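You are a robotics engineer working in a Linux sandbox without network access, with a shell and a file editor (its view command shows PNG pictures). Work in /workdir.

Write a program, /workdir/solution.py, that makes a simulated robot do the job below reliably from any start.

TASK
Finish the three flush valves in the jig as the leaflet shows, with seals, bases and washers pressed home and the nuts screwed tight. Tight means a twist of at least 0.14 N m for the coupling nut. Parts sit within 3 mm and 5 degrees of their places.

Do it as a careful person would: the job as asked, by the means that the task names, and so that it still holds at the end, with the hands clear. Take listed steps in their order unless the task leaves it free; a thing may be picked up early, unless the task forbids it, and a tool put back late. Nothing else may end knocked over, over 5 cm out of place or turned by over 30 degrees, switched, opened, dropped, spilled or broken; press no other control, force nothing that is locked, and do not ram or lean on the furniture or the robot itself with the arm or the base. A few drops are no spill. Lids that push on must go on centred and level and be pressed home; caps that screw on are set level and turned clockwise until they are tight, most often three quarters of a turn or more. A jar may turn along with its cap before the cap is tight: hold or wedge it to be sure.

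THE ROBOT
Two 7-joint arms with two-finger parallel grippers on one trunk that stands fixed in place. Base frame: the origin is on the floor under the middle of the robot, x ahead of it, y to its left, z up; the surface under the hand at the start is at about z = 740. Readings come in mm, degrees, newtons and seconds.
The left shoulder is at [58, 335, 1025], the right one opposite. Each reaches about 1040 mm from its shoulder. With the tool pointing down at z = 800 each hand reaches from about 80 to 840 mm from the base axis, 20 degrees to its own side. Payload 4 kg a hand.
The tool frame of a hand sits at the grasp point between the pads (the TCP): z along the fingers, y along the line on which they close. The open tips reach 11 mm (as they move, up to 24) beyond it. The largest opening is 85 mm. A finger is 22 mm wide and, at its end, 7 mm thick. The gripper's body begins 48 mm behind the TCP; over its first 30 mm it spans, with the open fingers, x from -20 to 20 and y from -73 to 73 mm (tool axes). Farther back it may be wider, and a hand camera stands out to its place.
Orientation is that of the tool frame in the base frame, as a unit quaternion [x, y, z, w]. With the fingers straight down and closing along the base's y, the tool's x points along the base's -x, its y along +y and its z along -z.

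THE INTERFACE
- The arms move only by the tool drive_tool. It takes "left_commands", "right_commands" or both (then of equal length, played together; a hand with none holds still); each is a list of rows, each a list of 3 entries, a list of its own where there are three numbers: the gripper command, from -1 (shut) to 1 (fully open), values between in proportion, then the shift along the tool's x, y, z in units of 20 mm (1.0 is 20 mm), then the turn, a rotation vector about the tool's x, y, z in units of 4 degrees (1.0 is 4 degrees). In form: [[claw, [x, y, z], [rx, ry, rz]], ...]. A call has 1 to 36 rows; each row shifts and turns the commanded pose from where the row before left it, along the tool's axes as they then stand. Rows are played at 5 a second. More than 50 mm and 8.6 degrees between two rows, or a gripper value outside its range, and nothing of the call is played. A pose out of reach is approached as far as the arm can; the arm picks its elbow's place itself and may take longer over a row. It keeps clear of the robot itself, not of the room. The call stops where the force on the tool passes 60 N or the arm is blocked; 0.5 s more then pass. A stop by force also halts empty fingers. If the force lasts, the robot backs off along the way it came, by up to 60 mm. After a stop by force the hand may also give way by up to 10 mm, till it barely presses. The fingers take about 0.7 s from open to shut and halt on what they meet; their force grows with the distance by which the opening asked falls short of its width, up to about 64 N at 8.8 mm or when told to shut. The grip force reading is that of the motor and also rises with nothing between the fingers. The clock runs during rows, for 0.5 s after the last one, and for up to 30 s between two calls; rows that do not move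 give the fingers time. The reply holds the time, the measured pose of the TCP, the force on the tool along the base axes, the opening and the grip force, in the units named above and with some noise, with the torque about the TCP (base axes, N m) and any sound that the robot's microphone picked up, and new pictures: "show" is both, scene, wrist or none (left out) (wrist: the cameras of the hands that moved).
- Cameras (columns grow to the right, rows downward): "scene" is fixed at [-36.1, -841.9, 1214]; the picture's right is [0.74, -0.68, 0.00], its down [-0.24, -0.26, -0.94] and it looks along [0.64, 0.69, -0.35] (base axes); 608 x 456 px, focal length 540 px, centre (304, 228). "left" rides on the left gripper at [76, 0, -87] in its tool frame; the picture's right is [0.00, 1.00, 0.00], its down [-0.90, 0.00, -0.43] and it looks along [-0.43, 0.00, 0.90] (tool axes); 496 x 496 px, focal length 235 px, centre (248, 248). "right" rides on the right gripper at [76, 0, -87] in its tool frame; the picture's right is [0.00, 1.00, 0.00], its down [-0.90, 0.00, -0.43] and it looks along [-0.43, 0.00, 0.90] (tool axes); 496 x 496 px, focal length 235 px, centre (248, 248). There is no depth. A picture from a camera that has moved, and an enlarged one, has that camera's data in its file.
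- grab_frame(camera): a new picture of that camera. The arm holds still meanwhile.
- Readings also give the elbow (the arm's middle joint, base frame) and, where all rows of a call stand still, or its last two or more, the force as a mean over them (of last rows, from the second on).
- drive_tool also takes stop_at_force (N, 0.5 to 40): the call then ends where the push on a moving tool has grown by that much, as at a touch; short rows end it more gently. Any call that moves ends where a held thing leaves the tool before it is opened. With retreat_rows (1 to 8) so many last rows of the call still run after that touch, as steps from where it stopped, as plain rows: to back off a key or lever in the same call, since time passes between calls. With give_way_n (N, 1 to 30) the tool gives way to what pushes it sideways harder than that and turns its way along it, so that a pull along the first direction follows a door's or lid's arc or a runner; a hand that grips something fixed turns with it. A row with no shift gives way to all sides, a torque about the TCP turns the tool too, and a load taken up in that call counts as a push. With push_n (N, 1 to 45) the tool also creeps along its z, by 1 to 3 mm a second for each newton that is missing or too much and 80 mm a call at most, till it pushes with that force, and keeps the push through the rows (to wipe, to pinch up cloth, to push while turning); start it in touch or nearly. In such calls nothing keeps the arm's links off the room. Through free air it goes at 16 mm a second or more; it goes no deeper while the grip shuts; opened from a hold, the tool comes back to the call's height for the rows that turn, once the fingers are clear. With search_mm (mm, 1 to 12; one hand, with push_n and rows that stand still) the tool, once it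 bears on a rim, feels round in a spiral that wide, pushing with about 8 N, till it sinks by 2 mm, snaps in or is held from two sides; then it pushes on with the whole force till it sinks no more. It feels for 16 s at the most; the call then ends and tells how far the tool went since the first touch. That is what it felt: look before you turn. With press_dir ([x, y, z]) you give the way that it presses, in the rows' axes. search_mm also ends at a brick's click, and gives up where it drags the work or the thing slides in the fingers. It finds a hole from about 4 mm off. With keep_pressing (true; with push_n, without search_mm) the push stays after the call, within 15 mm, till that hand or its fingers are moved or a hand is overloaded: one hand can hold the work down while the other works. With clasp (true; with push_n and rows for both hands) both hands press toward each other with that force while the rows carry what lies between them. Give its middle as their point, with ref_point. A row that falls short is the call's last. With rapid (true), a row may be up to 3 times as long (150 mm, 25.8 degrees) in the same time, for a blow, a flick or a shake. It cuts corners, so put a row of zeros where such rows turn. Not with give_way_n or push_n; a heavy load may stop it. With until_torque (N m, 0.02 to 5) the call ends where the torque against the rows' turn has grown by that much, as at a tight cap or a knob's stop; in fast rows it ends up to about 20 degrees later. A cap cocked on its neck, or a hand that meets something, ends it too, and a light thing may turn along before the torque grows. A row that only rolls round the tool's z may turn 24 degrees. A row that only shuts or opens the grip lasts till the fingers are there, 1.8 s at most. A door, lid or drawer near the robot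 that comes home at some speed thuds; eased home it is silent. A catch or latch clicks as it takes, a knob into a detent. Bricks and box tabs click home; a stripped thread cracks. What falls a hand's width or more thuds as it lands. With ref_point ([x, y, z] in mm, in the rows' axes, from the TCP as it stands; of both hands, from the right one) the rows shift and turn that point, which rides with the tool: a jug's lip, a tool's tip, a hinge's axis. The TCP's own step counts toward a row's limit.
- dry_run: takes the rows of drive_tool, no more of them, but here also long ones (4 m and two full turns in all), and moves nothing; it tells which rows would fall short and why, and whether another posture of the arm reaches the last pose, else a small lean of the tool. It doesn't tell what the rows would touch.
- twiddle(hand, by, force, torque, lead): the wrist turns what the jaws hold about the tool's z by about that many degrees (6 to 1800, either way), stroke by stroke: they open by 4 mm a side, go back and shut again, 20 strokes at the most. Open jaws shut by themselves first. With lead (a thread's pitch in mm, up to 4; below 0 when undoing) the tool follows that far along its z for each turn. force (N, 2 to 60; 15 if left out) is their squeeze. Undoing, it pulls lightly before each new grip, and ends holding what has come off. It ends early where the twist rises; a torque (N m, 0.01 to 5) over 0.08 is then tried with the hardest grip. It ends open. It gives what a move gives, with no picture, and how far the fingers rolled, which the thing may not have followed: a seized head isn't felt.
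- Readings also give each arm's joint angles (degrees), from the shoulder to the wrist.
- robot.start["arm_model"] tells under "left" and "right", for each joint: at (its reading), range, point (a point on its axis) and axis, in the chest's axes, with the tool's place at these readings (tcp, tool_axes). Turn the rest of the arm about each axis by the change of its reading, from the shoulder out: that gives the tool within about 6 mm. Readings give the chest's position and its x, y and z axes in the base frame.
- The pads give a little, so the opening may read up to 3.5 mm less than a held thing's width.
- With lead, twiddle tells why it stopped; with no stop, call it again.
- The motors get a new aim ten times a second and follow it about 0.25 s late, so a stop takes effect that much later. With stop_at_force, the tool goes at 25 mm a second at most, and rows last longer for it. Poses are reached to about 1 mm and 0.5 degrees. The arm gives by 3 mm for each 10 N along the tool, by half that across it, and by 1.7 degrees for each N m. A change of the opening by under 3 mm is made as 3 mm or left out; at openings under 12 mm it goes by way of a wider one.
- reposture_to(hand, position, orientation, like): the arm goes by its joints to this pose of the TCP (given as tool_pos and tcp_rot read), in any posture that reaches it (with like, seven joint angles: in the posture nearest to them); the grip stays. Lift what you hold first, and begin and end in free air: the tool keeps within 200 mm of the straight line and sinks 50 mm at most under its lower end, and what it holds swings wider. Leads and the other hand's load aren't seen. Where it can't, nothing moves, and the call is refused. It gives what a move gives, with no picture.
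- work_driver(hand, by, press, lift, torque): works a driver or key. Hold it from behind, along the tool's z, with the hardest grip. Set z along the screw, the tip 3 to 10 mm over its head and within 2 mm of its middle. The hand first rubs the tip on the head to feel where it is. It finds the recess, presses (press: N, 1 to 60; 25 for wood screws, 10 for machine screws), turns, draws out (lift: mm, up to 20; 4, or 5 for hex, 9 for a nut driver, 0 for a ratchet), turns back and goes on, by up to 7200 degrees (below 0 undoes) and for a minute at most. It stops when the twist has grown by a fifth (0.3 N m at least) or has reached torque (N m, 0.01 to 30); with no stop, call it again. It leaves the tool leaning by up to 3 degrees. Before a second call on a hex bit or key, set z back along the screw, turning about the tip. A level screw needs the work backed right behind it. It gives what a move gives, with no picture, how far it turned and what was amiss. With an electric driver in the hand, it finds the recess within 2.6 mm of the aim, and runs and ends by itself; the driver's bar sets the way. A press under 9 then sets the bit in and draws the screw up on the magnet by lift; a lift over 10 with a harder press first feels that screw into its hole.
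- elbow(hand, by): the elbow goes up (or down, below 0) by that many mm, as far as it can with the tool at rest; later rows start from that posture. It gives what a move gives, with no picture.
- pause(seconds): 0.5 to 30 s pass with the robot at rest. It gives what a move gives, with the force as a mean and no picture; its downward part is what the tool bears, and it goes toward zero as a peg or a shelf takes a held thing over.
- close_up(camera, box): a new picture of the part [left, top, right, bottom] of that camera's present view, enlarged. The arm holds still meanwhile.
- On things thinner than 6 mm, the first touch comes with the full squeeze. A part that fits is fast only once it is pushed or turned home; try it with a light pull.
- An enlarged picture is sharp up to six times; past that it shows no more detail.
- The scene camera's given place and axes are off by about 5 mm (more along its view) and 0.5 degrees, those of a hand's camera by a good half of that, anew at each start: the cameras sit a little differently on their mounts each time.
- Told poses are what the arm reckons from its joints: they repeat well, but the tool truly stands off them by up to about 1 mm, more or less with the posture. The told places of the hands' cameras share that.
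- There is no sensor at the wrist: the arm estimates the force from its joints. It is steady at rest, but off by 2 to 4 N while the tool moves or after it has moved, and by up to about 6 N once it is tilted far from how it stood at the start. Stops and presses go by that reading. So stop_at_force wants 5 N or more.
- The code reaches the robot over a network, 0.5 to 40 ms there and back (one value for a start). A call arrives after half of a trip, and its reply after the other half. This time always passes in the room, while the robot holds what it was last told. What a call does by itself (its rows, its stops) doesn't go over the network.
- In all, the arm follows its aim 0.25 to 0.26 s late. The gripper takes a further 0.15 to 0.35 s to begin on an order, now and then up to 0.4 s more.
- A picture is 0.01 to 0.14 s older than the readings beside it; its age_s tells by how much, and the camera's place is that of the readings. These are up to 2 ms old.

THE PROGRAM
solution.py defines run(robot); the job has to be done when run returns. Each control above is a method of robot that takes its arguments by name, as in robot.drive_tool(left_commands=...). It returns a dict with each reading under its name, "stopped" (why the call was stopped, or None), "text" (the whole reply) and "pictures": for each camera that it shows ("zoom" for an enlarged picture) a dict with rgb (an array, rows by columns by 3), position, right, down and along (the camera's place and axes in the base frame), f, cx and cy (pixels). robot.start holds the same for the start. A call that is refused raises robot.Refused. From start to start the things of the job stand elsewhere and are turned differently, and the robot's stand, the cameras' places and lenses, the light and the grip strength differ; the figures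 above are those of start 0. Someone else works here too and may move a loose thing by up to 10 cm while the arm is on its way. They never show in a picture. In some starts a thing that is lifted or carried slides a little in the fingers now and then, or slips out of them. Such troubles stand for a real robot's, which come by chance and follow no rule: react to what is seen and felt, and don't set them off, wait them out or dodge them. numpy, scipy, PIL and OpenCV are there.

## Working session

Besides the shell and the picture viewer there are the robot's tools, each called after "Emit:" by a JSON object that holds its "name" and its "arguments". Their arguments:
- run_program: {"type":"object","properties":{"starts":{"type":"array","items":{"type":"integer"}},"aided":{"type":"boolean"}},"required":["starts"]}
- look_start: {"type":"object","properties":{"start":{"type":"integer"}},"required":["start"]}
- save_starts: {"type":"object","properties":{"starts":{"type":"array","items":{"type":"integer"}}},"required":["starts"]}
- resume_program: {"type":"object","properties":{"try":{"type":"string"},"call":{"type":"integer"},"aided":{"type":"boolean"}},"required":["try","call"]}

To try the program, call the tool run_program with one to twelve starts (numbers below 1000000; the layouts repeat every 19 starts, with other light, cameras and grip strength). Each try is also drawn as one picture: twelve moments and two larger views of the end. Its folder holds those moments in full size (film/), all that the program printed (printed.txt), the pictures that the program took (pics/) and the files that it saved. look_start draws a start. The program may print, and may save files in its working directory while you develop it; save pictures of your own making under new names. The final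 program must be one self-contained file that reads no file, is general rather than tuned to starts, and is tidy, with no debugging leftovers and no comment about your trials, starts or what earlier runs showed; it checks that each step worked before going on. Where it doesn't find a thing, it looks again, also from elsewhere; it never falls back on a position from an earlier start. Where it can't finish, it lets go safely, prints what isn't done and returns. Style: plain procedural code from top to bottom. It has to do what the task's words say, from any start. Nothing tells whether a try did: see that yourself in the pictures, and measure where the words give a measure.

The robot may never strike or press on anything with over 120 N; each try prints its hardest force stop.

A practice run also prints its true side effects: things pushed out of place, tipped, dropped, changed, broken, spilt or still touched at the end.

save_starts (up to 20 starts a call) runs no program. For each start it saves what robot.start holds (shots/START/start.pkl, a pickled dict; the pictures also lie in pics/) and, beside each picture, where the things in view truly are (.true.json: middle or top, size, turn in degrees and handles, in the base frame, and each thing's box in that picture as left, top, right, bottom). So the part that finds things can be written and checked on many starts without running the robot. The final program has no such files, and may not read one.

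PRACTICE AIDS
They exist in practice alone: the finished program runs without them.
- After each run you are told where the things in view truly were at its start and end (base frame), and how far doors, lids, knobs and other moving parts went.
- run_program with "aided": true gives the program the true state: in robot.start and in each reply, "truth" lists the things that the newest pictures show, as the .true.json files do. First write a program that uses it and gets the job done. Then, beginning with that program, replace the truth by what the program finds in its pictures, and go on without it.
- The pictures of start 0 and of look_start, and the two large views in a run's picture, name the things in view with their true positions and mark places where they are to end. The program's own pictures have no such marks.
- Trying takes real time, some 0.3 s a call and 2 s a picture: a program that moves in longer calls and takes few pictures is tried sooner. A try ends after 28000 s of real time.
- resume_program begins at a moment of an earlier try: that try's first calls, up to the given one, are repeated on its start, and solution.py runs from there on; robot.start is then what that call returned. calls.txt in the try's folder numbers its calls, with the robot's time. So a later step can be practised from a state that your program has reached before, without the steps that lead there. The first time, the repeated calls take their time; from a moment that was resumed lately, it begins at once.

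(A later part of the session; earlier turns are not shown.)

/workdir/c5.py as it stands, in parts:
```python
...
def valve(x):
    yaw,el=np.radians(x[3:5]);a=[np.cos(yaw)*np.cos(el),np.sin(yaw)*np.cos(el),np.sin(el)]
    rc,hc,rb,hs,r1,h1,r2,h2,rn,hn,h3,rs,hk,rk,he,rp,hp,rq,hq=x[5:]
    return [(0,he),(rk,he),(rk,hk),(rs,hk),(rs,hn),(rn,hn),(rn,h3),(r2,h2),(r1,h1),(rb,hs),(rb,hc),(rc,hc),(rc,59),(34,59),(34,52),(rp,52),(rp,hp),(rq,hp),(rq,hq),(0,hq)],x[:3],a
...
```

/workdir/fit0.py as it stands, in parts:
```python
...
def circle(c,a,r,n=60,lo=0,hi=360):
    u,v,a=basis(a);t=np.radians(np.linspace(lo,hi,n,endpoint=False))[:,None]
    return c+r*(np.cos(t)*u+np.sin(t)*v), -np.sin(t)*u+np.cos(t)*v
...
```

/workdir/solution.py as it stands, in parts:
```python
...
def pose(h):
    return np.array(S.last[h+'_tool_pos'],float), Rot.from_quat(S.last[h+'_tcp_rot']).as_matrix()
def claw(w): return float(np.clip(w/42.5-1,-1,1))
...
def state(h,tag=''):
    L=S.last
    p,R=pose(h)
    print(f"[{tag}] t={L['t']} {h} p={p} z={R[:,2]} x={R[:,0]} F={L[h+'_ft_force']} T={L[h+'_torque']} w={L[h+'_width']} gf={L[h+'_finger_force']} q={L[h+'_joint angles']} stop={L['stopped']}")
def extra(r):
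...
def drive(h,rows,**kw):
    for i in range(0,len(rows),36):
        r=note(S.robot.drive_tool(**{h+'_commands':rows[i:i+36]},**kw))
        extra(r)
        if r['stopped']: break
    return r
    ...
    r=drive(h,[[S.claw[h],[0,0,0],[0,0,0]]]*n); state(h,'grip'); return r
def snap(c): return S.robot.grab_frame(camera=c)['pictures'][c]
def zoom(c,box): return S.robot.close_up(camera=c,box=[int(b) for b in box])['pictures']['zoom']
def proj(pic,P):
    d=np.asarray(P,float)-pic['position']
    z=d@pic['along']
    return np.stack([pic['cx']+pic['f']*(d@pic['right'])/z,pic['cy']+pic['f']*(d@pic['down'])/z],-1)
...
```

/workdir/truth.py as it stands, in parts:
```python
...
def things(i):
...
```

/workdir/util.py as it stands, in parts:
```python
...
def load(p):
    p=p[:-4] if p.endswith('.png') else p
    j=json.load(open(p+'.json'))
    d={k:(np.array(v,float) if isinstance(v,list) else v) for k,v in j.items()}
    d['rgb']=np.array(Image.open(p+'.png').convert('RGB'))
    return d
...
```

```bash
cd /workdir; mkdir -p src; cat > src/a_head.py <<'E'
"""Assembles three flush valves in their jig: valves, seals, bases, washers, nuts.

Lengths are in mm and angles in degrees. A pose is a pair (position, rotation matrix). A round
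part is a pair (centre, axis) with a profile of (radius, height) corners. The hands work with
their cameras on top and lean away from the shoulder, which is what brings the jig within reach.
"""
from types import SimpleNamespace

import cv2
import numpy as np
from scipy.optimize import least_squares
from scipy.spatial.transform import Rotation

HANDS = ("left", "right")
UP = np.array([0.0, 0.0, 1.0])
TABLE = 740.0

# Profiles of the parts as they stand in the finished valve.
PROFILE = {
    "valve": [(0, -159), (14.3, -159), (14.3, -130), (12, -130), (12, -59.8), (15.2, -59.8), (15.2, -57.5),
              (22, -56), (27.7, -53.3), (32.5, -46.5), (34.1, -38), (34.1, 46), (38.8, 46), (38.8, 59),
              (34, 59), (34, 52), (10, 52), (10, 76), (5.7, 76), (5.7, 80), (0, 80)],
    "seal": [(6, 0), (29, 0), (29, 2.2), (10, 3.5), (6, 3.5)],
    "base": [(28.5, 0), (33, 0), (33, 8), (38.8, 8), (38.8, 12), (28.6, 12), (28.6, 28), (38.8, 28), (38.8, 32),
             (23, 32), (23, 82.2), (22.3, 83), (19.5, 83), (19.5, 28), (28.5, 28)],
    "washer": [(23.7, 0), (31.8, 0), (31.8, 6), (23.7, 6)],
    "nut": [(23.8, 0), (28.9, 0), (28.9, 17.6), (28.2, 19.2), (26.6, 19.9), (20.4, 19.9), (20.4, 14), (23.8, 14)],
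}

# The jig: x points from its open front to its back wall, the origin lies under the middle cup.
CUP_PITCH, CUP_RADIUS, CUP_TOP, CUP_FOOT = 105.0, 43.4, 154.0, 103.0

# Edges of one half of the open gripper as its own camera sees them, in the tool frame.
GRIPPER_EDGES = [
    (9.69, -48.79, 9.50, 9.52, -43.46, 9.31), (8.10, -42.45, 10.89, -7.94, -42.48, 10.97),
    (-11.10, -42.65, 8.11, -10.90, -42.53, -24.08), (7.34, -55.35, -3.72, 7.15, -55.56, -22.79),
    (16.65, -29.98, -48.05, 16.57, -20.43, -59.21), (17.33, -38.23, -56.39, 17.56, -28.11, -68.24),
    (10.26, -14.57, -48.26, 10.13, -7.93, -48.19), (10.15, -6.81, -48.48, 10.16, -0.83, -50.09),
    (7.06, -66.14, -32.99, 7.23, -60.46, -31.07), (-11.75, -61.73, -41.26, -12.32, -59.87, -58.18),
]
CAMERA_PLACE = np.array([76.2, 0.0, -86.6])
CAMERA_AXES = np.array([[0, 1, 0], [-0.9026, 0, -0.4305], [-0.4305, 0, 0.9026]]).T

job = SimpleNamespace()


class Trouble(Exception):
    """A step did not work out."""


# ---------------------------------------------------------------- geometry

def unit(v):
    v = np.asarray(v, float)
    return v / (np.linalg.norm(v, axis=-1, keepdims=True) + 1e-12)


def turn(axis, degrees):
    return Rotation.from_rotvec(unit(axis) * np.radians(degrees)).as_matrix()


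def rotvec(rot):
    return np.degrees(Rotation.from_matrix(rot).as_rotvec())


def swing(a, b):
    """The shortest rotation that takes direction a to direction b."""
    return turn(np.cross(a, b), angle(a, b))


def angle(a, b):
    return np.degrees(np.arccos(np.clip(unit(a) @ unit(b), -1, 1)))


def bearing(v):
    return np.degrees(np.arctan2(v[1], v[0]))


def wrap(degrees):
    return (degrees + 180) % 360 - 180


def level(degrees):
    return np.array([np.cos(np.radians(degrees)), np.sin(np.radians(degrees)), 0.0])


def axes_about(axis):
    """A rotation matrix whose z is the given axis."""
    z = unit(axis)
    x = unit(np.cross([0, 1, 0] if abs(z[1]) < 0.9 else [1, 0, 0], z))
    return np.column_stack([x, np.cross(z, x), z])


def aim(heading, lean):
    """Tool axes with the fingers leaning from the vertical toward a heading, the camera on top."""
    return turn(UP, heading) @ turn([0, 1, 0], -lean) @ np.diag([1.0, -1.0, -1.0])

E
cat > src/b_arm.py <<'E'

# ---------------------------------------------------------------- the arms and their room

def spin_z(t):
    c, s, o = np.cos(t), np.sin(t), np.zeros_like(t)
    return np.stack([c, -s, o, s, c, o, o, o, o + 1], -1).reshape(np.shape(t) + (3, 3))


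def spin_y(t):
    c, s, o = np.cos(t), np.sin(t), np.zeros_like(t)
    return np.stack([c, o, s, o, o + 1, o, -s, o, c], -1).reshape(np.shape(t) + (3, 3))


def read_arm(hand):
    """Reduces the arm's model to a shoulder, an elbow and a wrist."""
    model = job.robot.start["arm_model"][hand]
    shoulder, elbow, wrist = (np.array(model["point"][i]) for i in (1, 3, 5))
    tool = np.array(model["tool_axes"]).T
    along = [UP, elbow - shoulder, wrist - elbow, tool[:, 2]]
    signs = np.ones(7)
    signs[::2] = [np.sign(np.dot(model["axis"][2 * i], along[i])) for i in range(4)]
    rot = np.eye(3)
    for i, q in enumerate(np.radians(model["at"]) * signs):
        rot = rot @ (spin_y(q) if i % 2 else spin_z(q))
    return SimpleNamespace(
        shoulder=shoulder + job.robot.start["chest position"], upper=np.linalg.norm(along[1]),
        fore=np.linalg.norm(along[2]), hand=np.linalg.norm(model["tcp"] - wrist), signs=signs,
        twist=spin_z(np.radians(bearing((rot.T @ tool)[:, 0]))), range=np.array(model["range"]))


def joint_margin(arm, q):
    """Degrees left before a joint's end or a stretched elbow or wrist."""
    ends = np.minimum(q - arm.range[:, 0], arm.range[:, 1] - q).min(-1)
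    return np.minimum(ends, np.minimum(q[..., 5] + 5, q[..., 3] - 12))


def posture(hand, pos, rot):
    """The best elbow-up posture for a pose, as (margin, joint angles, elbow)."""
    arm = job.arm[hand]
    span = pos - rot[:, 2] * arm.hand - arm.shoulder
    length = np.linalg.norm(span)
    bend = (length ** 2 - arm.upper ** 2 - arm.fore ** 2) / (2 * arm.upper * arm.fore)
    if abs(bend) >= 1:
        return -10 - abs(length - arm.upper - arm.fore) / 5, None, arm.shoulder + span * 0.55
    ahead = (length ** 2 + arm.upper ** 2 - arm.fore ** 2) / (2 * length)
    side = unit(np.cross(UP, span)) * np.sign(arm.shoulder[1])
    above = unit(UP - span * span[2] / length ** 2)
    swivel = np.arange(-20.0, 61, 10)
    out = np.cos(np.radians(swivel))[:, None] * above + np.sin(np.radians(swivel))[:, None] * side
    elbow = ahead * span / length + np.sqrt(arm.upper ** 2 - ahead ** 2) * out
    q = np.zeros((len(swivel), 7))
    q[:, 0], q[:, 1] = np.arctan2(elbow[:, 1], elbow[:, 0]), np.arccos(elbow[:, 2] / arm.upper)
    frame = spin_z(q[:, 0]) @ spin_y(q[:, 1])
    fore = np.einsum("nij,ni->nj", frame, span - elbow)
    q[:, 2], q[:, 3] = np.arctan2(fore[:, 1], fore[:, 0]), np.arccos(bend)
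    rest = (frame @ spin_z(q[:, 2]) @ spin_y(q[:, 3])).transpose(0, 2, 1) @ rot @ arm.twist.T
    q[:, 4], q[:, 5] = np.arctan2(rest[:, 1, 2], rest[:, 0, 2]), np.arccos(np.clip(rest[:, 2, 2], -1, 1))
    q[:, 6] = np.arctan2(rest[:, 2, 1], -rest[:, 2, 0])
    q = np.degrees(q) * arm.signs
    margin = joint_margin(arm, q)
    best = np.argmax(np.minimum(margin, 35) - 0.15 * abs(swivel - 15))
    return margin[best], q[best], arm.shoulder + elbow[best]


def tip_reach(opening):
    """How far the finger tips stand beyond the TCP."""
    return 11 + np.sqrt(57.15 ** 2 - (opening / 2 - 4.9) ** 2) - 43.0


def hand_balls(opening):
    """Balls (x, y, z, radius) that fill the hand, in the tool frame."""
    pad, tip = opening / 2, tip_reach(opening)
    half = [(x, pad + 3.5, tip - z, 3.5) for x in (-7.5, 7.5) for z in (3.5, 18, 33)]
    half += [(x, pad + 9, tip - z, 5) for x in (-3, 3) for z in (13, 28)]
    knuckle = np.array([60.0, -66 - 0.3 * opening])
    for t in (0, 0.33, 0.67, 1):
        y, z = (1 - t) * np.array([pad + 21, tip - 48]) + t * knuckle
        half += [(x, y, z, 9) for x in (-8, 8)]
    half += [(x, y, z, 8) for x in (-10, 10) for y, z in ((pad + 5, tip - 43), (pad / 2 + 9, -55), (7, -57))]
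    half += [(0, 20, -85, 28), (58, 28, -153, 20)]
    middle = [(78, 0, -102, 21), (52, 0, -114, 12), (58, 0, -153, 20), (-42, 0, -93, 16), (-42, 0, -115, 16)]
    middle += [(0, 0, -z, 40) for z in range(120, 260, 35)] + [(0, 0, -290, 50), (0, 0, -320, 52)]
    half = np.array(half)
    return np.vstack([half, half * [1, -1, 1, 1], middle])


def rod(a, b, radius):
    a, b = np.asarray(a, float), np.asarray(b, float)
    return (a + b) / 2, axes_about(b - a), np.array([radius, np.linalg.norm(b - a) / 2])


def box(origin, rot, low, high):
    low, high = np.asarray(low, float), np.asarray(high, float)
    return origin + rot @ (low + high) / 2, rot, (high - low) / 2


def distance(solid, points):
    middle, rot, half = solid
    d = abs((points - middle) @ rot)
    if len(half) == 2:
        d = np.column_stack([np.hypot(d[:, 0], d[:, 1]), d[:, 2]])
    d -= half
    return np.linalg.norm(np.maximum(d, 0), axis=1) + np.minimum(d.max(1), 0)


def clearance(hand, pos, rot, balls, skip=(), elbow=None):
    """The least distance from the hand, its load and its forearm to the table and the known things."""
    points, radii = pos + balls[:, :3] @ rot.T, balls[:, 3]
    if elbow is not None:
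        wrist = pos - rot[:, 2] * job.arm[hand].hand
        points = np.vstack([points, wrist + np.linspace(0.2, 1, 5)[:, None] * (elbow - wrist)])
        radii = np.r_[radii, [55] * 5]
    least = 1000.0 if "table" in skip else (points[:, 2] - radii).min() - TABLE
    for name, solids in job.solids.items():
        if name not in skip:
            least = min([least] + [(distance(solid, points) - radii).min() for solid in solids])
    return least

E
cat > src/c_move.py <<'E'

# ---------------------------------------------------------------- moving

def pose(hand):
    return (np.array(job.now[hand + "_tool_pos"], float),
            Rotation.from_quat(job.now[hand + "_tcp_rot"]).as_matrix())


def force(hand):
    return np.array(job.now[hand + "_ft_force"], float)


def width(hand):
    return job.now[hand + "_width"]


def drive(hand, poses, **options):
    """Plays the poses as rows. Returns why the arm stopped early, or None."""
    pos, rot = job.aim[hand]
    claw = float(np.clip(job.opening[hand] / 42.5 - 1, -1, 1))
    rows = []
    for to_pos, to_rot in poses:
        rows.append([claw, (rot.T @ (to_pos - pos) / 20).tolist(), (rotvec(rot.T @ to_rot) / 4).tolist()])
        pos, rot = to_pos, to_rot
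    for first in range(0, len(rows), 36):
        job.now = job.robot.drive_tool(**{hand + "_commands": rows[first:first + 36]}, **options)
        why = job.now["stopped"] or ("out of reach" if "out of reach" in job.now["text"] else None)
        if why:
            break
    off = np.linalg.norm(pose(hand)[0] - pos) > 1.5 or np.linalg.norm(rotvec(pose(hand)[1].T @ rot)) > 0.6
    job.aim[hand] = pose(hand) if why or off or "push_n" in options else (pos, rot)
    return why


def between(start, end, step, sweep):
    """Poses along a straight line, at most step mm and sweep degrees apart, without the start."""
    spin = rotvec(start[1].T @ end[1])
    count = int(max(1, np.ceil(np.linalg.norm(end[0] - start[0]) / step), np.ceil(np.linalg.norm(spin) / sweep)))
    return [(start[0] + (end[0] - start[0]) * t, start[1] @ turn(spin, np.linalg.norm(spin) * t))
            for t in np.arange(1, count + 1) / count]


def slide(hand, pos=None, rot=None, step=25, **options):
    start = job.aim[hand]
    end = (start[0] if pos is None else np.asarray(pos, float), start[1] if rot is None else rot)
    return drive(hand, between(start, end, step, min(7.5, step / 2)), **options)


def shift(hand, by, step=25, **options):
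    return slide(hand, job.aim[hand][0] + by, step=step, **options)


def grip(hand, opening):
    job.opening[hand] = opening
    drive(hand, [job.aim[hand]])
    return width(hand)


def rest(seconds=0.5):
    job.now = job.robot.pause(seconds=seconds)


def sweep_between(hand, start, end):
    """Like between, but turning by way of the arm's front and bowed to stay within reach."""
    arm = job.arm[hand]
    headings = [bearing(np.cross(UP, rot[:, 1])) for _, rot in (start, end)]
    fronts = [bearing(pos - arm.shoulder) for pos, _ in (start, end)]
    upright = [turn(UP, -h) @ rot for h, (_, rot) in zip(headings, (start, end))]
    offsets = [wrap(h - f) for h, f in zip(headings, fronts)]
    spin = offsets[1] - offsets[0] + wrap(fronts[1] - fronts[0])
    tip = rotvec(upright[0].T @ upright[1])
    count = int(max(1, np.ceil(np.linalg.norm(end[0] - start[0]) / 40),
                    np.ceil(np.hypot(spin, np.linalg.norm(tip)) / 7.5)))
    spans = [np.linalg.norm(pos - rot[:, 2] * arm.hand - arm.shoulder) for pos, rot in (start, end)]
    poses = [start]
    for t in np.arange(1, count + 1) / count:
        pos = start[0] + (end[0] - start[0]) * t
        rot = turn(UP, headings[0] + spin * t) @ upright[0] @ turn(tip, np.linalg.norm(tip) * t)
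        poses += between(poses[-1], (within_reach(hand, pos, rot, min(spans + [310]), max(spans + [700])), rot), 48, 8.4)
    return poses[1:]


def within_reach(hand, pos, rot, near=310, far=700):
    """The position, moved level toward or away from the shoulder till the wrist is within reach."""
    arm = job.arm[hand]
    span = pos - rot[:, 2] * arm.hand - arm.shoulder
    wanted = np.clip(np.linalg.norm(span), near, far)
    out = np.sqrt(max(wanted ** 2 - span[2] ** 2, 0))
    return pos + unit(span * [1, 1, 0]) * (out - np.hypot(span[0], span[1]))


def outline_balls(hand):
    balls = hand_balls(width(hand))
    return balls if job.load[hand] is None else np.vstack([balls, job.load[hand]])


def travel(hand, pos, rot):
    """Takes the hand through free air to a pose, over whatever is in the way."""
    start, end, balls = job.aim[hand], (np.asarray(pos, float), rot), outline_balls(hand)
    ends = [clearance(hand, *p, balls) for p in (start, end)]
    routes = []
    for height in (0, 130, 200, 280, 350, 420, 490):
        vias = [(within_reach(hand, np.r_[p[:2], TABLE + height], r), r) for p, r in (start, end) if p[2] < TABLE + height]
        stops = [start] + vias + [end]
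        poses = sum((sweep_between(hand, a, b) for a, b in zip(stops, stops[1:])), [])
        worst = 0
        for p, r in poses:
            margin, _, elbow = posture(hand, p, r)
            wanted = min([30] + [gap - 2 + 0.25 * np.linalg.norm(p - e[0]) for gap, e in zip(ends, (start, end))])
            worst = min(worst, clearance(hand, p, r, balls, elbow=elbow) - wanted, margin - 3)
        routes.append((worst, poses))
        if worst >= 0:
            break
    worst, poses = max(routes, key=lambda route: route[0])
    if worst < -20:
        raise Trouble(f"there is no clear way for the {hand} hand")
    why = drive(hand, poses)
    if why == "out of reach":
        reposture(hand, *end)
    elif why:
        raise Trouble(f"the {hand} hand was stopped on its way: {why}")
    elif np.linalg.norm(pose(hand)[0] - end[0]) > 1.5:
        slide(hand, *end)


def reposture(hand, pos, rot):
    like = posture(hand, pos, rot)[1]
    if like is None:
        raise Trouble(f"a pose is out of the {hand} arm's reach")
    job.now = job.robot.reposture_to(hand=hand, position=pos.tolist(), like=like.tolist(),
                                     orientation=Rotation.from_matrix(rot).as_quat().tolist())
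    job.aim[hand] = pose(hand)

E
cat > src/d_see.py <<'E'

# ---------------------------------------------------------------- pictures and outlines

def view_of(hand, picture):
    """A picture with its camera's place, corrected for how the camera sits on its mount."""
    axes = np.column_stack([picture[k] for k in ("right", "down", "along")])
    place, tilt = job.mount[hand]
    rgb = np.asarray(picture["rgb"], np.float32)
    return SimpleNamespace(hand=hand, eye=picture["position"] + axes @ place, axes=axes @ tilt, f=picture["f"],
                           centre=np.array([picture["cx"], picture["cy"]]), rgb=rgb,
                           tone=cv2.GaussianBlur(16 * np.sqrt(rgb), (0, 0), 0.8), tool=pose(hand), opening=width(hand))


def project(view, points):
    d = (np.asarray(points, float) - view.eye) @ view.axes
    return view.centre + view.f * d[..., :2] / np.maximum(d[..., 2:], 1e-3)


def sample(image, pixels):
    """Image values at pixel positions of any shape."""
    flat = (pixels.reshape(-1, 2) - 0.5).astype(np.float32)
    padded = np.resize(flat, (-(-len(flat) // 1024), 1024, 2))
    values = cv2.remap(image, padded[..., 0], padded[..., 1], cv2.INTER_LINEAR, borderMode=cv2.BORDER_REPLICATE)
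    return values.reshape((-1,) + image.shape[2:])[:len(flat)].reshape(pixels.shape[:-1] + image.shape[2:])


def in_picture(view, pixels):
    return ((pixels > 3) & (pixels < np.array(view.rgb.shape[1::-1]) - 3)).all(-1)


def snap(hand):
    return view_of(hand, job.robot.grab_frame(camera=hand)["pictures"][hand])


def zoom(hand, point, radius):
    """An enlarged picture of a ball in the room."""
    pos, rot = pose(hand)
    full = job.robot.start["pictures"][hand]
    d = (rot.T @ (point - pos) - CAMERA_PLACE) @ CAMERA_AXES - job.mount[hand][0]
    size = full["rgb"].shape[0]
    half = np.clip(full["f"] * radius / max(d[2], 1) * np.linalg.norm(d) / max(d[2], 1), size / 12, size / 2)
    u, v = np.clip([full["cx"], full["cy"]] + full["f"] * d[:2] / max(d[2], 1), half, size - half)
    reply = job.robot.close_up(camera=hand, box=[int(u - half), int(v - half), int(u + half), int(v + half)])
    return view_of(hand, reply["pictures"]["zoom"])


def line(a, b, count=12):
    """Points and tangents along a straight edge."""
    a, b = np.asarray(a, float), np.asarray(b, float)
    return a + np.linspace(0.05, 0.95, count)[:, None] * (b - a), np.tile(unit(b - a), (count, 1))


def arc(centre, radius, start=0, end=360, count=36):
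    t = np.radians(np.linspace(start, end, count, endpoint=False))
    ring = np.column_stack([np.cos(t), np.sin(t), 0 * t])
    return centre + radius * ring, np.cross(UP, ring)


def joined(edges):
    return np.vstack([e[0] for e in edges]), np.vstack([e[1] for e in edges])


def hidden_by(kind, centre, axis, points, eye, shrink=0.5):
    """Which of the points a round part hides from the eye."""
    profile = np.array(PROFILE[kind], float)
    low = profile[:, 1].min() - 4
    body = np.zeros((int(4 * (np.ptp(profile[:, 1]) + 8)), int(4 * (profile[:, 0].max() + 4))), np.uint8)
    cv2.fillPoly(body, [np.round(4 * (profile - [0, low])).astype(np.int32)], 1)
    kernel = np.ones((1 + int(8 * abs(shrink)),) * 2, np.uint8)
    body = cv2.erode(body, kernel) if shrink > 0 else cv2.dilate(body, kernel)
    frame = axes_about(axis)
    points, eye = (points - centre) @ frame, (eye - centre) @ frame
    rays = points[:, None] + unit(eye - points)[:, None] * np.arange(2.0, 200)[:, None]
    rows = np.clip(4 * (rays[..., 2] - low) + 0.5, 0, body.shape[0] - 1).astype(int)
    columns = np.clip(4 * np.hypot(rays[..., 0], rays[..., 1]) + 0.5, 0, body.shape[1] - 1).astype(int)
    return body[rows, columns].any(1)


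def hidden_by_hand(view, points):
    pos, rot = view.tool
    balls = hand_balls(view.opening)
    balls = balls[balls[:, 2] > -90]
    centres, rays = pos + balls[:, :3] @ rot.T - view.eye, points - view.eye
    depth = np.linalg.norm(rays, axis=1)
    along = unit(rays) @ centres.T
    off = np.sqrt(np.maximum((centres ** 2).sum(1) - along ** 2, 0))
    return ((off < balls[:, 3] + 3) & (along < depth[:, None]) & (along > 0)).any(1)


def contour(kind, centre, axis, eye, step=2.0, creases=True):
    """Points and tangents of the edges that a round part shows to the eye."""
    profile, frame = np.array(PROFILE[kind], float), axes_about(axis)
    sides = np.roll(profile, -1, 0) - profile
    normals = unit(sides[:, ::-1] * [1, -1])
    x, y, height = (eye - centre) @ frame
    out, toward = np.hypot(x, y) + 1e-6, np.arctan2(y, x)
    edges = []
    for i, (r, h) in enumerate(profile):
        if r > 0:
            points, tangents = arc([0, 0, h], r, count=max(12, int(6.3 * r / step)))
            lit = [n[0] * (points[:, :2] @ [x, y] / r - r) + n[1] * (height - h) > 0 for n in (normals[i - 1], normals[i])]
            seen = (lit[0] != lit[1]) | (lit[0] & lit[1] & (creases and normals[i - 1] @ normals[i] < 0.3))
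            edges.append((points[seen], tangents[seen]))
        if abs(normals[i, 0]) > 0.05 and 2 * r + sides[i, 0] > 0:
            grazing = (r - normals[i, 1] * (height - h) / normals[i, 0]) / out
            for t in toward + np.array([1, -1]) * np.arccos(grazing) if abs(grazing) < 1 else ():
                a, b = ([q * np.cos(t), q * np.sin(t), z] for q, z in (profile[i], profile[i] + sides[i]))
                edges.append(line(a, b, max(1, int(np.linalg.norm(sides[i]) / step))))
    points, tangents = joined(edges)
    points, tangents = centre + points @ frame.T, tangents @ frame.T
    seen = ~hidden_by(kind, centre, axis, points, eye)
    return points[seen], tangents[seen]


def edge_profiles(view, points, tangents, offsets):
    """How strong an edge lies at each offset (pixels) across each model edge."""
    at = project(view, points)
    along = unit(project(view, points + 0.1 * tangents) - at)
    across = along[:, ::-1] * [1, -1]
    steps = np.r_[offsets[0] - 0.5, offsets, offsets[-1] + 0.5]
    grid = at[:, None] + across[:, None] * steps[:, None]
    tones = sum(sample(view.tone, grid + k * along[:, None]) for k in (-1.5, 0, 1.5)) / 3
    return at, across, np.linalg.norm(tones[:, 2:] - tones[:, :-2], axis=2) * in_picture(view, at)[:, None]


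def match_edges(view, points, tangents, reach):
    """For each model point the nearby edge in the picture: its place, normal and weight."""
    offsets = np.arange(-reach - 0.5, reach + 0.51, 0.5)
    at, across, strength = edge_profiles(view, points, tangents, offsets)
    peaks = (strength[:, 1:-1] >= strength[:, :-2]) & (strength[:, 1:-1] >= strength[:, 2:])
    merit = np.sqrt(strength[:, 1:-1]) * np.exp(-0.5 * (offsets[1:-1] / reach) ** 2) * peaks
    k, rows = merit.argmax(1) + 1, np.arange(len(points))
    a, b, c = (strength[rows, k + j] for j in (-1, 0, 1))
    found = offsets[k] + 0.5 * np.clip(0.5 * (a - c) / np.minimum(a - 2 * b + c, -1e-6), -1, 1)
    return at + across * found[:, None], across, np.clip((b - 2) / 10, 0, 1) * (merit.max(1) > 0)


def search_edges(view, points, tangents, shifts):
    """Of the given shifts of a model, the one that lays it best on the picture's edges."""
    jumps = project(view, points + shifts[:, None]) - project(view, points)
    reach = np.ceil(np.linalg.norm(jumps, axis=2).max()) + 2
    _, across, strength = edge_profiles(view, points, tangents, np.arange(-reach, reach + 0.1, 0.5))
    strength = cv2.GaussianBlur(np.sqrt(np.clip(strength - 1.5, 0, 25)).astype(np.float32), (0, 1), 2.5)
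    columns = np.round(2 * ((jumps * across).sum(2) + reach)).astype(int)
    return shifts[strength[np.arange(len(points)), columns].mean(1).argmax()]


def fit_edges(views, models, moved, spread, reaches, start=None):
    """Fits parameters x so that moved(x, points) lies on the edges in all views.

    spread is how far each parameter is expected to be from zero. Returns x and the share of
    the model that found its edge."""
    x = np.zeros(len(spread)) if start is None else np.array(start, float)
    for reach in reaches:
        matches = [match_edges(v, moved(x, p), moved(x, p + t) - moved(x, p), reach) for v, (p, t) in zip(views, models)]
        weights = np.concatenate([m[2] for m in matches])

        def misses(y):
            return np.concatenate([((project(v, moved(y, p)) - at) * across).sum(1)
                                   for v, (p, _), (at, across, _) in zip(views, models, matches)])

        for _ in range(3):
            trust = weights / np.sqrt(1 + (misses(x) / max(reach / 4, 0.6)) ** 2)
            x = least_squares(lambda y: np.r_[misses(y) * trust, 2 * y / spread], x, method="lm", max_nfev=30).x
    return x, float(np.mean((abs(misses(x)) < 1.5) & (weights > 0.15)))


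def grid(*extents):
    """All points of a grid, given as (half size, step) for each axis."""
    ticks = [np.arange(-int(half / step), int(half / step) + 1) * step for half, step in extents]
    return np.stack(np.meshgrid(*ticks, indexing="ij"), -1).reshape(-1, len(extents)).astype(float)


def fit_part(views, kind, centre, axis, slack=(4, 4, 2), lean=2.0, covers=(), heights=(-1000, 1000), frame=np.eye(3)):
    """Refines the place of a round part: (centre, axis, share of its outline that was found).

    slack is how far off it may be along the axes of frame, covers are parts that may hide it,
    and heights is the stretch along its axis that counts."""
    def visible(view):
        points, tangents = contour(kind, centre, axis, view.eye)
        height = (points - centre) @ axis
        keep = in_picture(view, project(view, points)) & (height >= heights[0]) & (height <= heights[1])
        keep &= ~hidden_by_hand(view, points)
        for cover in covers:
            keep &= ~hidden_by(*cover, points, view.eye, -1.0)
        return points[keep], tangents[keep]

    def moved(x, points):
        tip = Rotation.from_rotvec(np.radians(axes_about(axis)[:, :2] @ x[3:])).as_matrix()
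        return pivot + (points - pivot) @ tip.T + frame @ x[:3]

    centre, axis, slack = np.array(centre, float), unit(axis), np.array(slack, float)
    first = visible(views[0])
    if len(first[0]) < 20:
        return centre, axis, 0.0
    centre = centre + search_edges(views[0], *first, grid(*[(s, max(s / 7, 0.6)) for s in slack]) @ frame.T)
    share = 0.0
    for reaches in ((8, 6), (4, 3, 2.5)):
        models = [visible(view) for view in views]
        if min(len(m[0]) for m in models) < 20:
            return centre, axis, 0.0
        pivot = centre + axis * np.mean((models[0][0] - centre) @ axis)
        x, share = fit_edges(views, models, moved, np.r_[np.maximum(slack / 2, 0.02), lean, lean], reaches)
        centre, axis = moved(x, centre), unit(moved(x, centre + axis) - moved(x, centre))
    return centre, axis, share


def calibrate(hand, picture):
    """Finds how the camera sits on its mount from the outline of the open gripper."""
    job.mount[hand] = np.zeros(3), np.eye(3)
    view = view_of(hand, picture)
    view.eye, view.axes = np.zeros(3), np.eye(3)
    points, tangents = joined([line(np.multiply(e[:3], side), np.multiply(e[3:], side), 10)
                               for e in GRIPPER_EDGES for side in ([1, 1, 1], [1, -1, 1])])
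    model = (points - CAMERA_PLACE) @ CAMERA_AXES, tangents @ CAMERA_AXES

    def moved(x, p):
        return (p - x[:3]) @ Rotation.from_rotvec(np.radians(x[3:])).as_matrix()

    start = -search_edges(view, *model, grid((5.6, 0.7), (5.6, 0.7), (11, 1.0)))
    x, share = fit_edges([view], [model], moved, np.array([10, 10, 20, 1.2, 1.2, 1.2]), (6, 4, 3, 2), np.r_[start, 0, 0, 0])
    if share > 0.6:
        job.mount[hand] = x[:3], Rotation.from_rotvec(np.radians(x[3:])).as_matrix()
    return share > 0.6

E
cat > src/z_debug.py <<'E'

# ======== development aids, left out of the final file
np.set_printoptions(precision=1,suppress=True,linewidth=200)
DBG=SimpleNamespace(n=0,calls=0,verbose=True)
def log(*a): print('[%d|%.0f]'%(DBG.calls,job.now['t']),*a)
def st(hand,tag=''):
    p,R=pose(hand);n=job.now
    log(tag,hand[0],p,'aim-',job.aim[hand][0]-p,'F',n[hand+'_ft_force'],'T',n[hand+'_torque'],'w',n[hand+'_width'],'gf',n[hand+'_finger_force'],'q',[int(q) for q in n[hand+'_joint angles']])
def overlay(view,points,name):
    im=view.rgb.astype(np.uint8).copy()
    for u,v in project(view,points):
        if abs(u)<3000 and abs(v)<3000: cv2.circle(im,(int((u-.5)*16),int((v-.5)*16)),14,(0,255,0),-1,cv2.LINE_AA,4)
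    DBG.n+=1;cv2.imwrite('o%03d_c%d_%s.jpg'%(DBG.n,DBG.calls,name),im[...,::-1])
_fit_edges=fit_edges
def fit_edges(views,models,moved,*a,**k):
    x,s=_fit_edges(views,models,moved,*a,**k);DBG.last=[(v,moved(x,m[0])) for v,m in zip(views,models)];return x,s
_fit_part=fit_part
def fit_part(views,kind,centre,axis,*a,**k):
    DBG.last=[];c,ax,s=_fit_part(views,kind,centre,axis,*a,**k)
    log('fit',kind,c,'moved',c-centre,'axis',np.degrees(ax),'share %.2f'%s,'o%d'%(DBG.n+1))
    for v,p in DBG.last: overlay(v,p,kind)
    return c,ax,s
class Spy:
    def __init__(s,r): s.r=r;s.start=r.start;s.Refused=r.Refused
    def __getattr__(s,n):
        f=getattr(s.r,n)
        def g(**k):
            DBG.calls+=1;r=f(**k)
            ls=[l for l in r['text'].split('\n') if not l.startswith(('left_','right_','chest','t:')) and 'joints allow' not in l and 'f, cx and cy' not in l and l.strip()]
            if ls: print('   [%d] %s >>'%(DBG.calls,n),' | '.join(ls)[:400])
            return r
        return g
def begin(robot):
    job.robot=Spy(robot);job.now=robot.start
    job.arm={h:read_arm(h) for h in HANDS};job.aim={h:pose(h) for h in HANDS}
    job.opening={h:85.0 for h in HANDS};job.load={h:None for h in HANDS};job.solids={};job.mount={}
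E
cat > mk.sh <<'E'
#!/bin/bash
cat src/[a-x]_*.py src/z_debug.py "$@" > solution.py
E
echo > empty.py; ./mk.sh empty.py; cat > t1.py <<'E'
import pickle,time
from solution import *
class R: Refused=Exception
np.set_printoptions(precision=2)
for i in range(38):
    r=R();r.start=pickle.load(open(f'shots/{i}/start.pkl','rb'));begin(r)
    for h in HANDS:
        t=time.time();ok=calibrate(h,r.start['pictures'][h])
        if i<3 or not ok or np.abs(rotvec(job.mount[h][1])).max()>.5: print(i,h,ok,job.mount[h][0],rotvec(job.mount[h][1]),round(time.time()-t,2))
        if i==0: print(posture(h,*pose(h)),r.start[h+'_joint angles'],r.start[h+'_elbow'])
E
python3 t1.py
```

```text
0 left True [ 4.34  0.36 -1.24] [-0.   -0.08 -0.03] 0.32
(np.float64(31.869098597657313), array([-15.33,  29.66, -54.94,  77.19,  24.15,  85.13, 142.09]), array([ 259.32,  390.04, 1390.37])) [-17.8, 33.2, -61.1, 76.5, 28.8, 86.4, 139.3] [272.0, 407.0, 1380.0]
0 right True [-0.45 -2.15  1.74] [-0.08 -0.04 -0.04] 0.22
(np.float64(27.969329978585876), array([-18.41,  16.71, -56.93,  81.7 ,  13.95,  89.03, 142.38]), array([ 173.42, -373.52, 1427.72])) [-16.1, 16.9, -52.6, 81.0, 13.4, 88.5, 144.4] [171.0, -369.9, 1428.9]
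1 left True [-0.24 -0.37  1.23] [ 0.01 -0.19 -0.11] 0.21
1 right True [-1.46 -1.53  3.05] [ 0.1   0.12 -0.04] 0.21
2 left True [0.35 0.72 2.5 ] [-0.   -0.06 -0.04] 0.21
2 right True [ 3.55 -2.19 -2.11] [-0.17  0.13 -0.07] 0.21
36 left True [-0.5 -3.4  4.7] [0.56 0.11 0.42] 0.24
```

```bash
cd /workdir; ls; ls src runs; cat src/a_head.py; cat src/b_arm.py
```

```text
c1.py
c2.py
c3.py
c4.py
c5.py
c6.py
e1.py
e2.py
e3.py
e4.py
empty.py
fit0.py
lib0.py
mk.sh
mont.py
pics
runs
shots
solution.py
src
start0
t1.py
tmp
truth.py
util.py
runs:
002_start1
003_start9
004_start0
005_start1
006_start1
008_start1

src:
a_head.py
b_arm.py
c_move.py
d_see.py
z_debug.py
"""Assembles three flush valves in their jig: valves, seals, bases, washers, nuts.

Lengths are in mm and angles in degrees. A pose is a pair (position, rotation matrix). A round
part is a pair (centre, axis) with a profile of (radius, height) corners. The hands work with
their cameras on top and lean away from the shoulder, which is what brings the jig within reach.
"""
from types import SimpleNamespace

import cv2
import numpy as np
from scipy.optimize import least_squares
from scipy.spatial.transform import Rotation

HANDS = ("left", "right")
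UP = np.array([0.0, 0.0, 1.0])
TABLE = 740.0

# Profiles of the parts as they stand in the finished valve.
PROFILE = {
    "valve": [(0, -159), (14.3, -159), (14.3, -130), (12, -130), (12, -59.8), (15.2, -59.8), (15.2, -57.5),
              (22, -56), (27.7, -53.3), (32.5, -46.5), (34.1, -38), (34.1, 46), (38.8, 46), (38.8, 59),
              (34, 59), (34, 52), (10, 52), (10, 76), (5.7, 76), (5.7, 80), (0, 80)],
    "seal": [(6, 0), (29, 0), (29, 2.2), (10, 3.5), (6, 3.5)],
    "base": [(28.5, 0), (33, 0), (33, 8), (38.8, 8), (38.8, 12), (28.6, 12), (28.6, 28), (38.8, 28), (38.8, 32),
             (23, 32), (23, 82.2), (22.3, 83), (19.5, 83), (19.5, 28), (28.5, 28)],
    "washer": [(23.7, 0), (31.8, 0), (31.8, 6), (23.7, 6)],
    "nut": [(23.8, 0), (28.9, 0), (28.9, 17.6), (28.2, 19.2), (26.6, 19.9), (20.4, 19.9), (20.4, 14), (23.8, 14)],
}

# The jig: x points from its open front to its back wall, the origin lies under the middle cup.
CUP_PITCH, CUP_RADIUS, CUP_TOP, CUP_FOOT = 105.0, 43.4, 154.0, 103.0

# Edges of one half of the open gripper as its own camera sees them, in the tool frame.
GRIPPER_EDGES = [
    (9.69, -48.79, 9.50, 9.52, -43.46, 9.31), (8.10, -42.45, 10.89, -7.94, -42.48, 10.97),
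    (-11.10, -42.65, 8.11, -10.90, -42.53, -24.08), (7.34, -55.35, -3.72, 7.15, -55.56, -22.79),
    (16.65, -29.98, -48.05, 16.57, -20.43, -59.21), (17.33, -38.23, -56.39, 17.56, -28.11, -68.24),
    (10.26, -14.57, -48.26, 10.13, -7.93, -48.19), (10.15, -6.81, -48.48, 10.16, -0.83, -50.09),
    (7.06, -66.14, -32.99, 7.23, -60.46, -31.07), (-11.75, -61.73, -41.26, -12.32, -59.87, -58.18),
]
CAMERA_PLACE = np.array([76.2, 0.0, -86.6])
CAMERA_AXES = np.array([[0, 1, 0], [-0.9026, 0, -0.4305], [-0.4305, 0, 0.9026]]).T

job = SimpleNamespace()


class Trouble(Exception):
    """A step did not work out."""


# ---------------------------------------------------------------- geometry

def unit(v):
    v = np.asarray(v, float)
    return v / (np.linalg.norm(v, axis=-1, keepdims=True) + 1e-12)


def turn(axis, degrees):
    return Rotation.from_rotvec(unit(axis) * np.radians(degrees)).as_matrix()


def rotvec(rot):
    return np.degrees(Rotation.from_matrix(rot).as_rotvec())


def swing(a, b):
    """The shortest rotation that takes direction a to direction b."""
    return turn(np.cross(a, b), angle(a, b))


def angle(a, b):
    return np.degrees(np.arccos(np.clip(unit(a) @ unit(b), -1, 1)))


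def bearing(v):
    return np.degrees(np.arctan2(v[1], v[0]))


def wrap(degrees):
    return (degrees + 180) % 360 - 180


def level(degrees):
    return np.array([np.cos(np.radians(degrees)), np.sin(np.radians(degrees)), 0.0])


def axes_about(axis):
    """A rotation matrix whose z is the given axis."""
    z = unit(axis)
    x = unit(np.cross([0, 1, 0] if abs(z[1]) < 0.9 else [1, 0, 0], z))
    return np.column_stack([x, np.cross(z, x), z])


def aim(heading, lean):
    """Tool axes with the fingers leaning from the vertical toward a heading, the camera on top."""
    return turn(UP, heading) @ turn([0, 1, 0], -lean) @ np.diag([1.0, -1.0, -1.0])


# ---------------------------------------------------------------- the arms and their room

def spin_z(t):
    c, s, o = np.cos(t), np.sin(t), np.zeros_like(t)
    return np.stack([c, -s, o, s, c, o, o, o, o + 1], -1).reshape(np.shape(t) + (3, 3))


def spin_y(t):
    c, s, o = np.cos(t), np.sin(t), np.zeros_like(t)
    return np.stack([c, o, s, o, o + 1, o, -s, o, c], -1).reshape(np.shape(t) + (3, 3))


def read_arm(hand):
    """Reduces the arm's model to a shoulder, an elbow and a wrist."""
    model = job.robot.start["arm_model"][hand]
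    shoulder, elbow, wrist = (np.array(model["point"][i]) for i in (1, 3, 5))
    tool = np.array(model["tool_axes"]).T
    along = [UP, elbow - shoulder, wrist - elbow, tool[:, 2]]
    signs = np.ones(7)
    signs[::2] = [np.sign(np.dot(model["axis"][2 * i], along[i])) for i in range(4)]
    rot = np.eye(3)
    for i, q in enumerate(np.radians(model["at"]) * signs):
        rot = rot @ (spin_y(q) if i % 2 else spin_z(q))
    return SimpleNamespace(
        shoulder=shoulder + job.robot.start["chest position"], upper=np.linalg.norm(along[1]),
        fore=np.linalg.norm(along[2]), hand=np.linalg.norm(model["tcp"] - wrist), signs=signs,
        twist=spin_z(np.radians(bearing((rot.T @ tool)[:, 0]))), range=np.array(model["range"]))


def joint_margin(arm, q):
    """Degrees left before a joint's end or a stretched elbow or wrist."""
    ends = np.minimum(q - arm.range[:, 0], arm.range[:, 1] - q).min(-1)
    return np.minimum(ends, np.minimum(q[..., 5] + 5, q[..., 3] - 12))


def posture(hand, pos, rot):
    """The best elbow-up posture for a pose, as (margin, joint angles, elbow)."""
    arm = job.arm[hand]
    span = pos - rot[:, 2] * arm.hand - arm.shoulder
    length = np.linalg.norm(span)
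    bend = (length ** 2 - arm.upper ** 2 - arm.fore ** 2) / (2 * arm.upper * arm.fore)
    if abs(bend) >= 1:
        return -10 - abs(length - arm.upper - arm.fore) / 5, None, arm.shoulder + span * 0.55
    ahead = (length ** 2 + arm.upper ** 2 - arm.fore ** 2) / (2 * length)
    side = unit(np.cross(UP, span)) * np.sign(arm.shoulder[1])
    above = unit(UP - span * span[2] / length ** 2)
    swivel = np.arange(-20.0, 61, 10)
    out = np.cos(np.radians(swivel))[:, None] * above + np.sin(np.radians(swivel))[:, None] * side
    elbow = ahead * span / length + np.sqrt(arm.upper ** 2 - ahead ** 2) * out
    q = np.zeros((len(swivel), 7))
    q[:, 0], q[:, 1] = np.arctan2(elbow[:, 1], elbow[:, 0]), np.arccos(elbow[:, 2] / arm.upper)
    frame = spin_z(q[:, 0]) @ spin_y(q[:, 1])
    fore = np.einsum("nij,ni->nj", frame, span - elbow)
    q[:, 2], q[:, 3] = np.arctan2(fore[:, 1], fore[:, 0]), np.arccos(bend)
    rest = (frame @ spin_z(q[:, 2]) @ spin_y(q[:, 3])).transpose(0, 2, 1) @ rot @ arm.twist.T
    q[:, 4], q[:, 5] = np.arctan2(rest[:, 1, 2], rest[:, 0, 2]), np.arccos(np.clip(rest[:, 2, 2], -1, 1))
    q[:, 6] = np.arctan2(rest[:, 2, 1], -rest[:, 2, 0])
    q = np.degrees(q) * arm.signs
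    margin = joint_margin(arm, q)
    best = np.argmax(np.minimum(margin, 35) - 0.15 * abs(swivel - 15))
    return margin[best], q[best], arm.shoulder + elbow[best]


def tip_reach(opening):
    """How far the finger tips stand beyond the TCP."""
    return 11 + np.sqrt(57.15 ** 2 - (opening / 2 - 4.9) ** 2) - 43.0


def hand_balls(opening):
    """Balls (x, y, z, radius) that fill the hand, in the tool frame."""
    pad, tip = opening / 2, tip_reach(opening)
    half = [(x, pad + 3.5, tip - z, 3.5) for x in (-7.5, 7.5) for z in (3.5, 18, 33)]
    half += [(x, pad + 9, tip - z, 5) for x in (-3, 3) for z in (13, 28)]
    knuckle = np.array([60.0, -66 - 0.3 * opening])
    for t in (0, 0.33, 0.67, 1):
        y, z = (1 - t) * np.array([pad + 21, tip - 48]) + t * knuckle
        half += [(x, y, z, 9) for x in (-8, 8)]
    half += [(x, y, z, 8) for x in (-10, 10) for y, z in ((pad + 5, tip - 43), (pad / 2 + 9, -55), (7, -57))]
    half += [(0, 20, -85, 28), (58, 28, -153, 20)]
    middle = [(78, 0, -102, 21), (52, 0, -114, 12), (58, 0, -153, 20), (-42, 0, -93, 16), (-42, 0, -115, 16)]
    middle += [(0, 0, -z, 40) for z in range(120, 260, 35)] + [(0, 0, -290, 50), (0, 0, -320, 52)]
    half = np.array(half)
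    return np.vstack([half, half * [1, -1, 1, 1], middle])


def rod(a, b, radius):
    a, b = np.asarray(a, float), np.asarray(b, float)
    return (a + b) / 2, axes_about(b - a), np.array([radius, np.linalg.norm(b - a) / 2])


def box(origin, rot, low, high):
    low, high = np.asarray(low, float), np.asarray(high, float)
    return origin + rot @ (low + high) / 2, rot, (high - low) / 2


def distance(solid, points):
    middle, rot, half = solid
    d = abs((points - middle) @ rot)
    if len(half) == 2:
        d = np.column_stack([np.hypot(d[:, 0], d[:, 1]), d[:, 2]])
    d -= half
    return np.linalg.norm(np.maximum(d, 0), axis=1) + np.minimum(d.max(1), 0)


def clearance(hand, pos, rot, balls, skip=(), elbow=None):
    """The least distance from the hand, its load and its forearm to the table and the known things."""
    points, radii = pos + balls[:, :3] @ rot.T, balls[:, 3]
    if elbow is not None:
        wrist = pos - rot[:, 2] * job.arm[hand].hand
        points = np.vstack([points, wrist + np.linspace(0.2, 1, 5)[:, None] * (elbow - wrist)])
        radii = np.r_[radii, [55] * 5]
    least = 1000.0 if "table" in skip else (points[:, 2] - radii).min() - TABLE
    for name, solids in job.solids.items():
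        if name not in skip:
            least = min([least] + [(distance(solid, points) - radii).min() for solid in solids])
    return least
```

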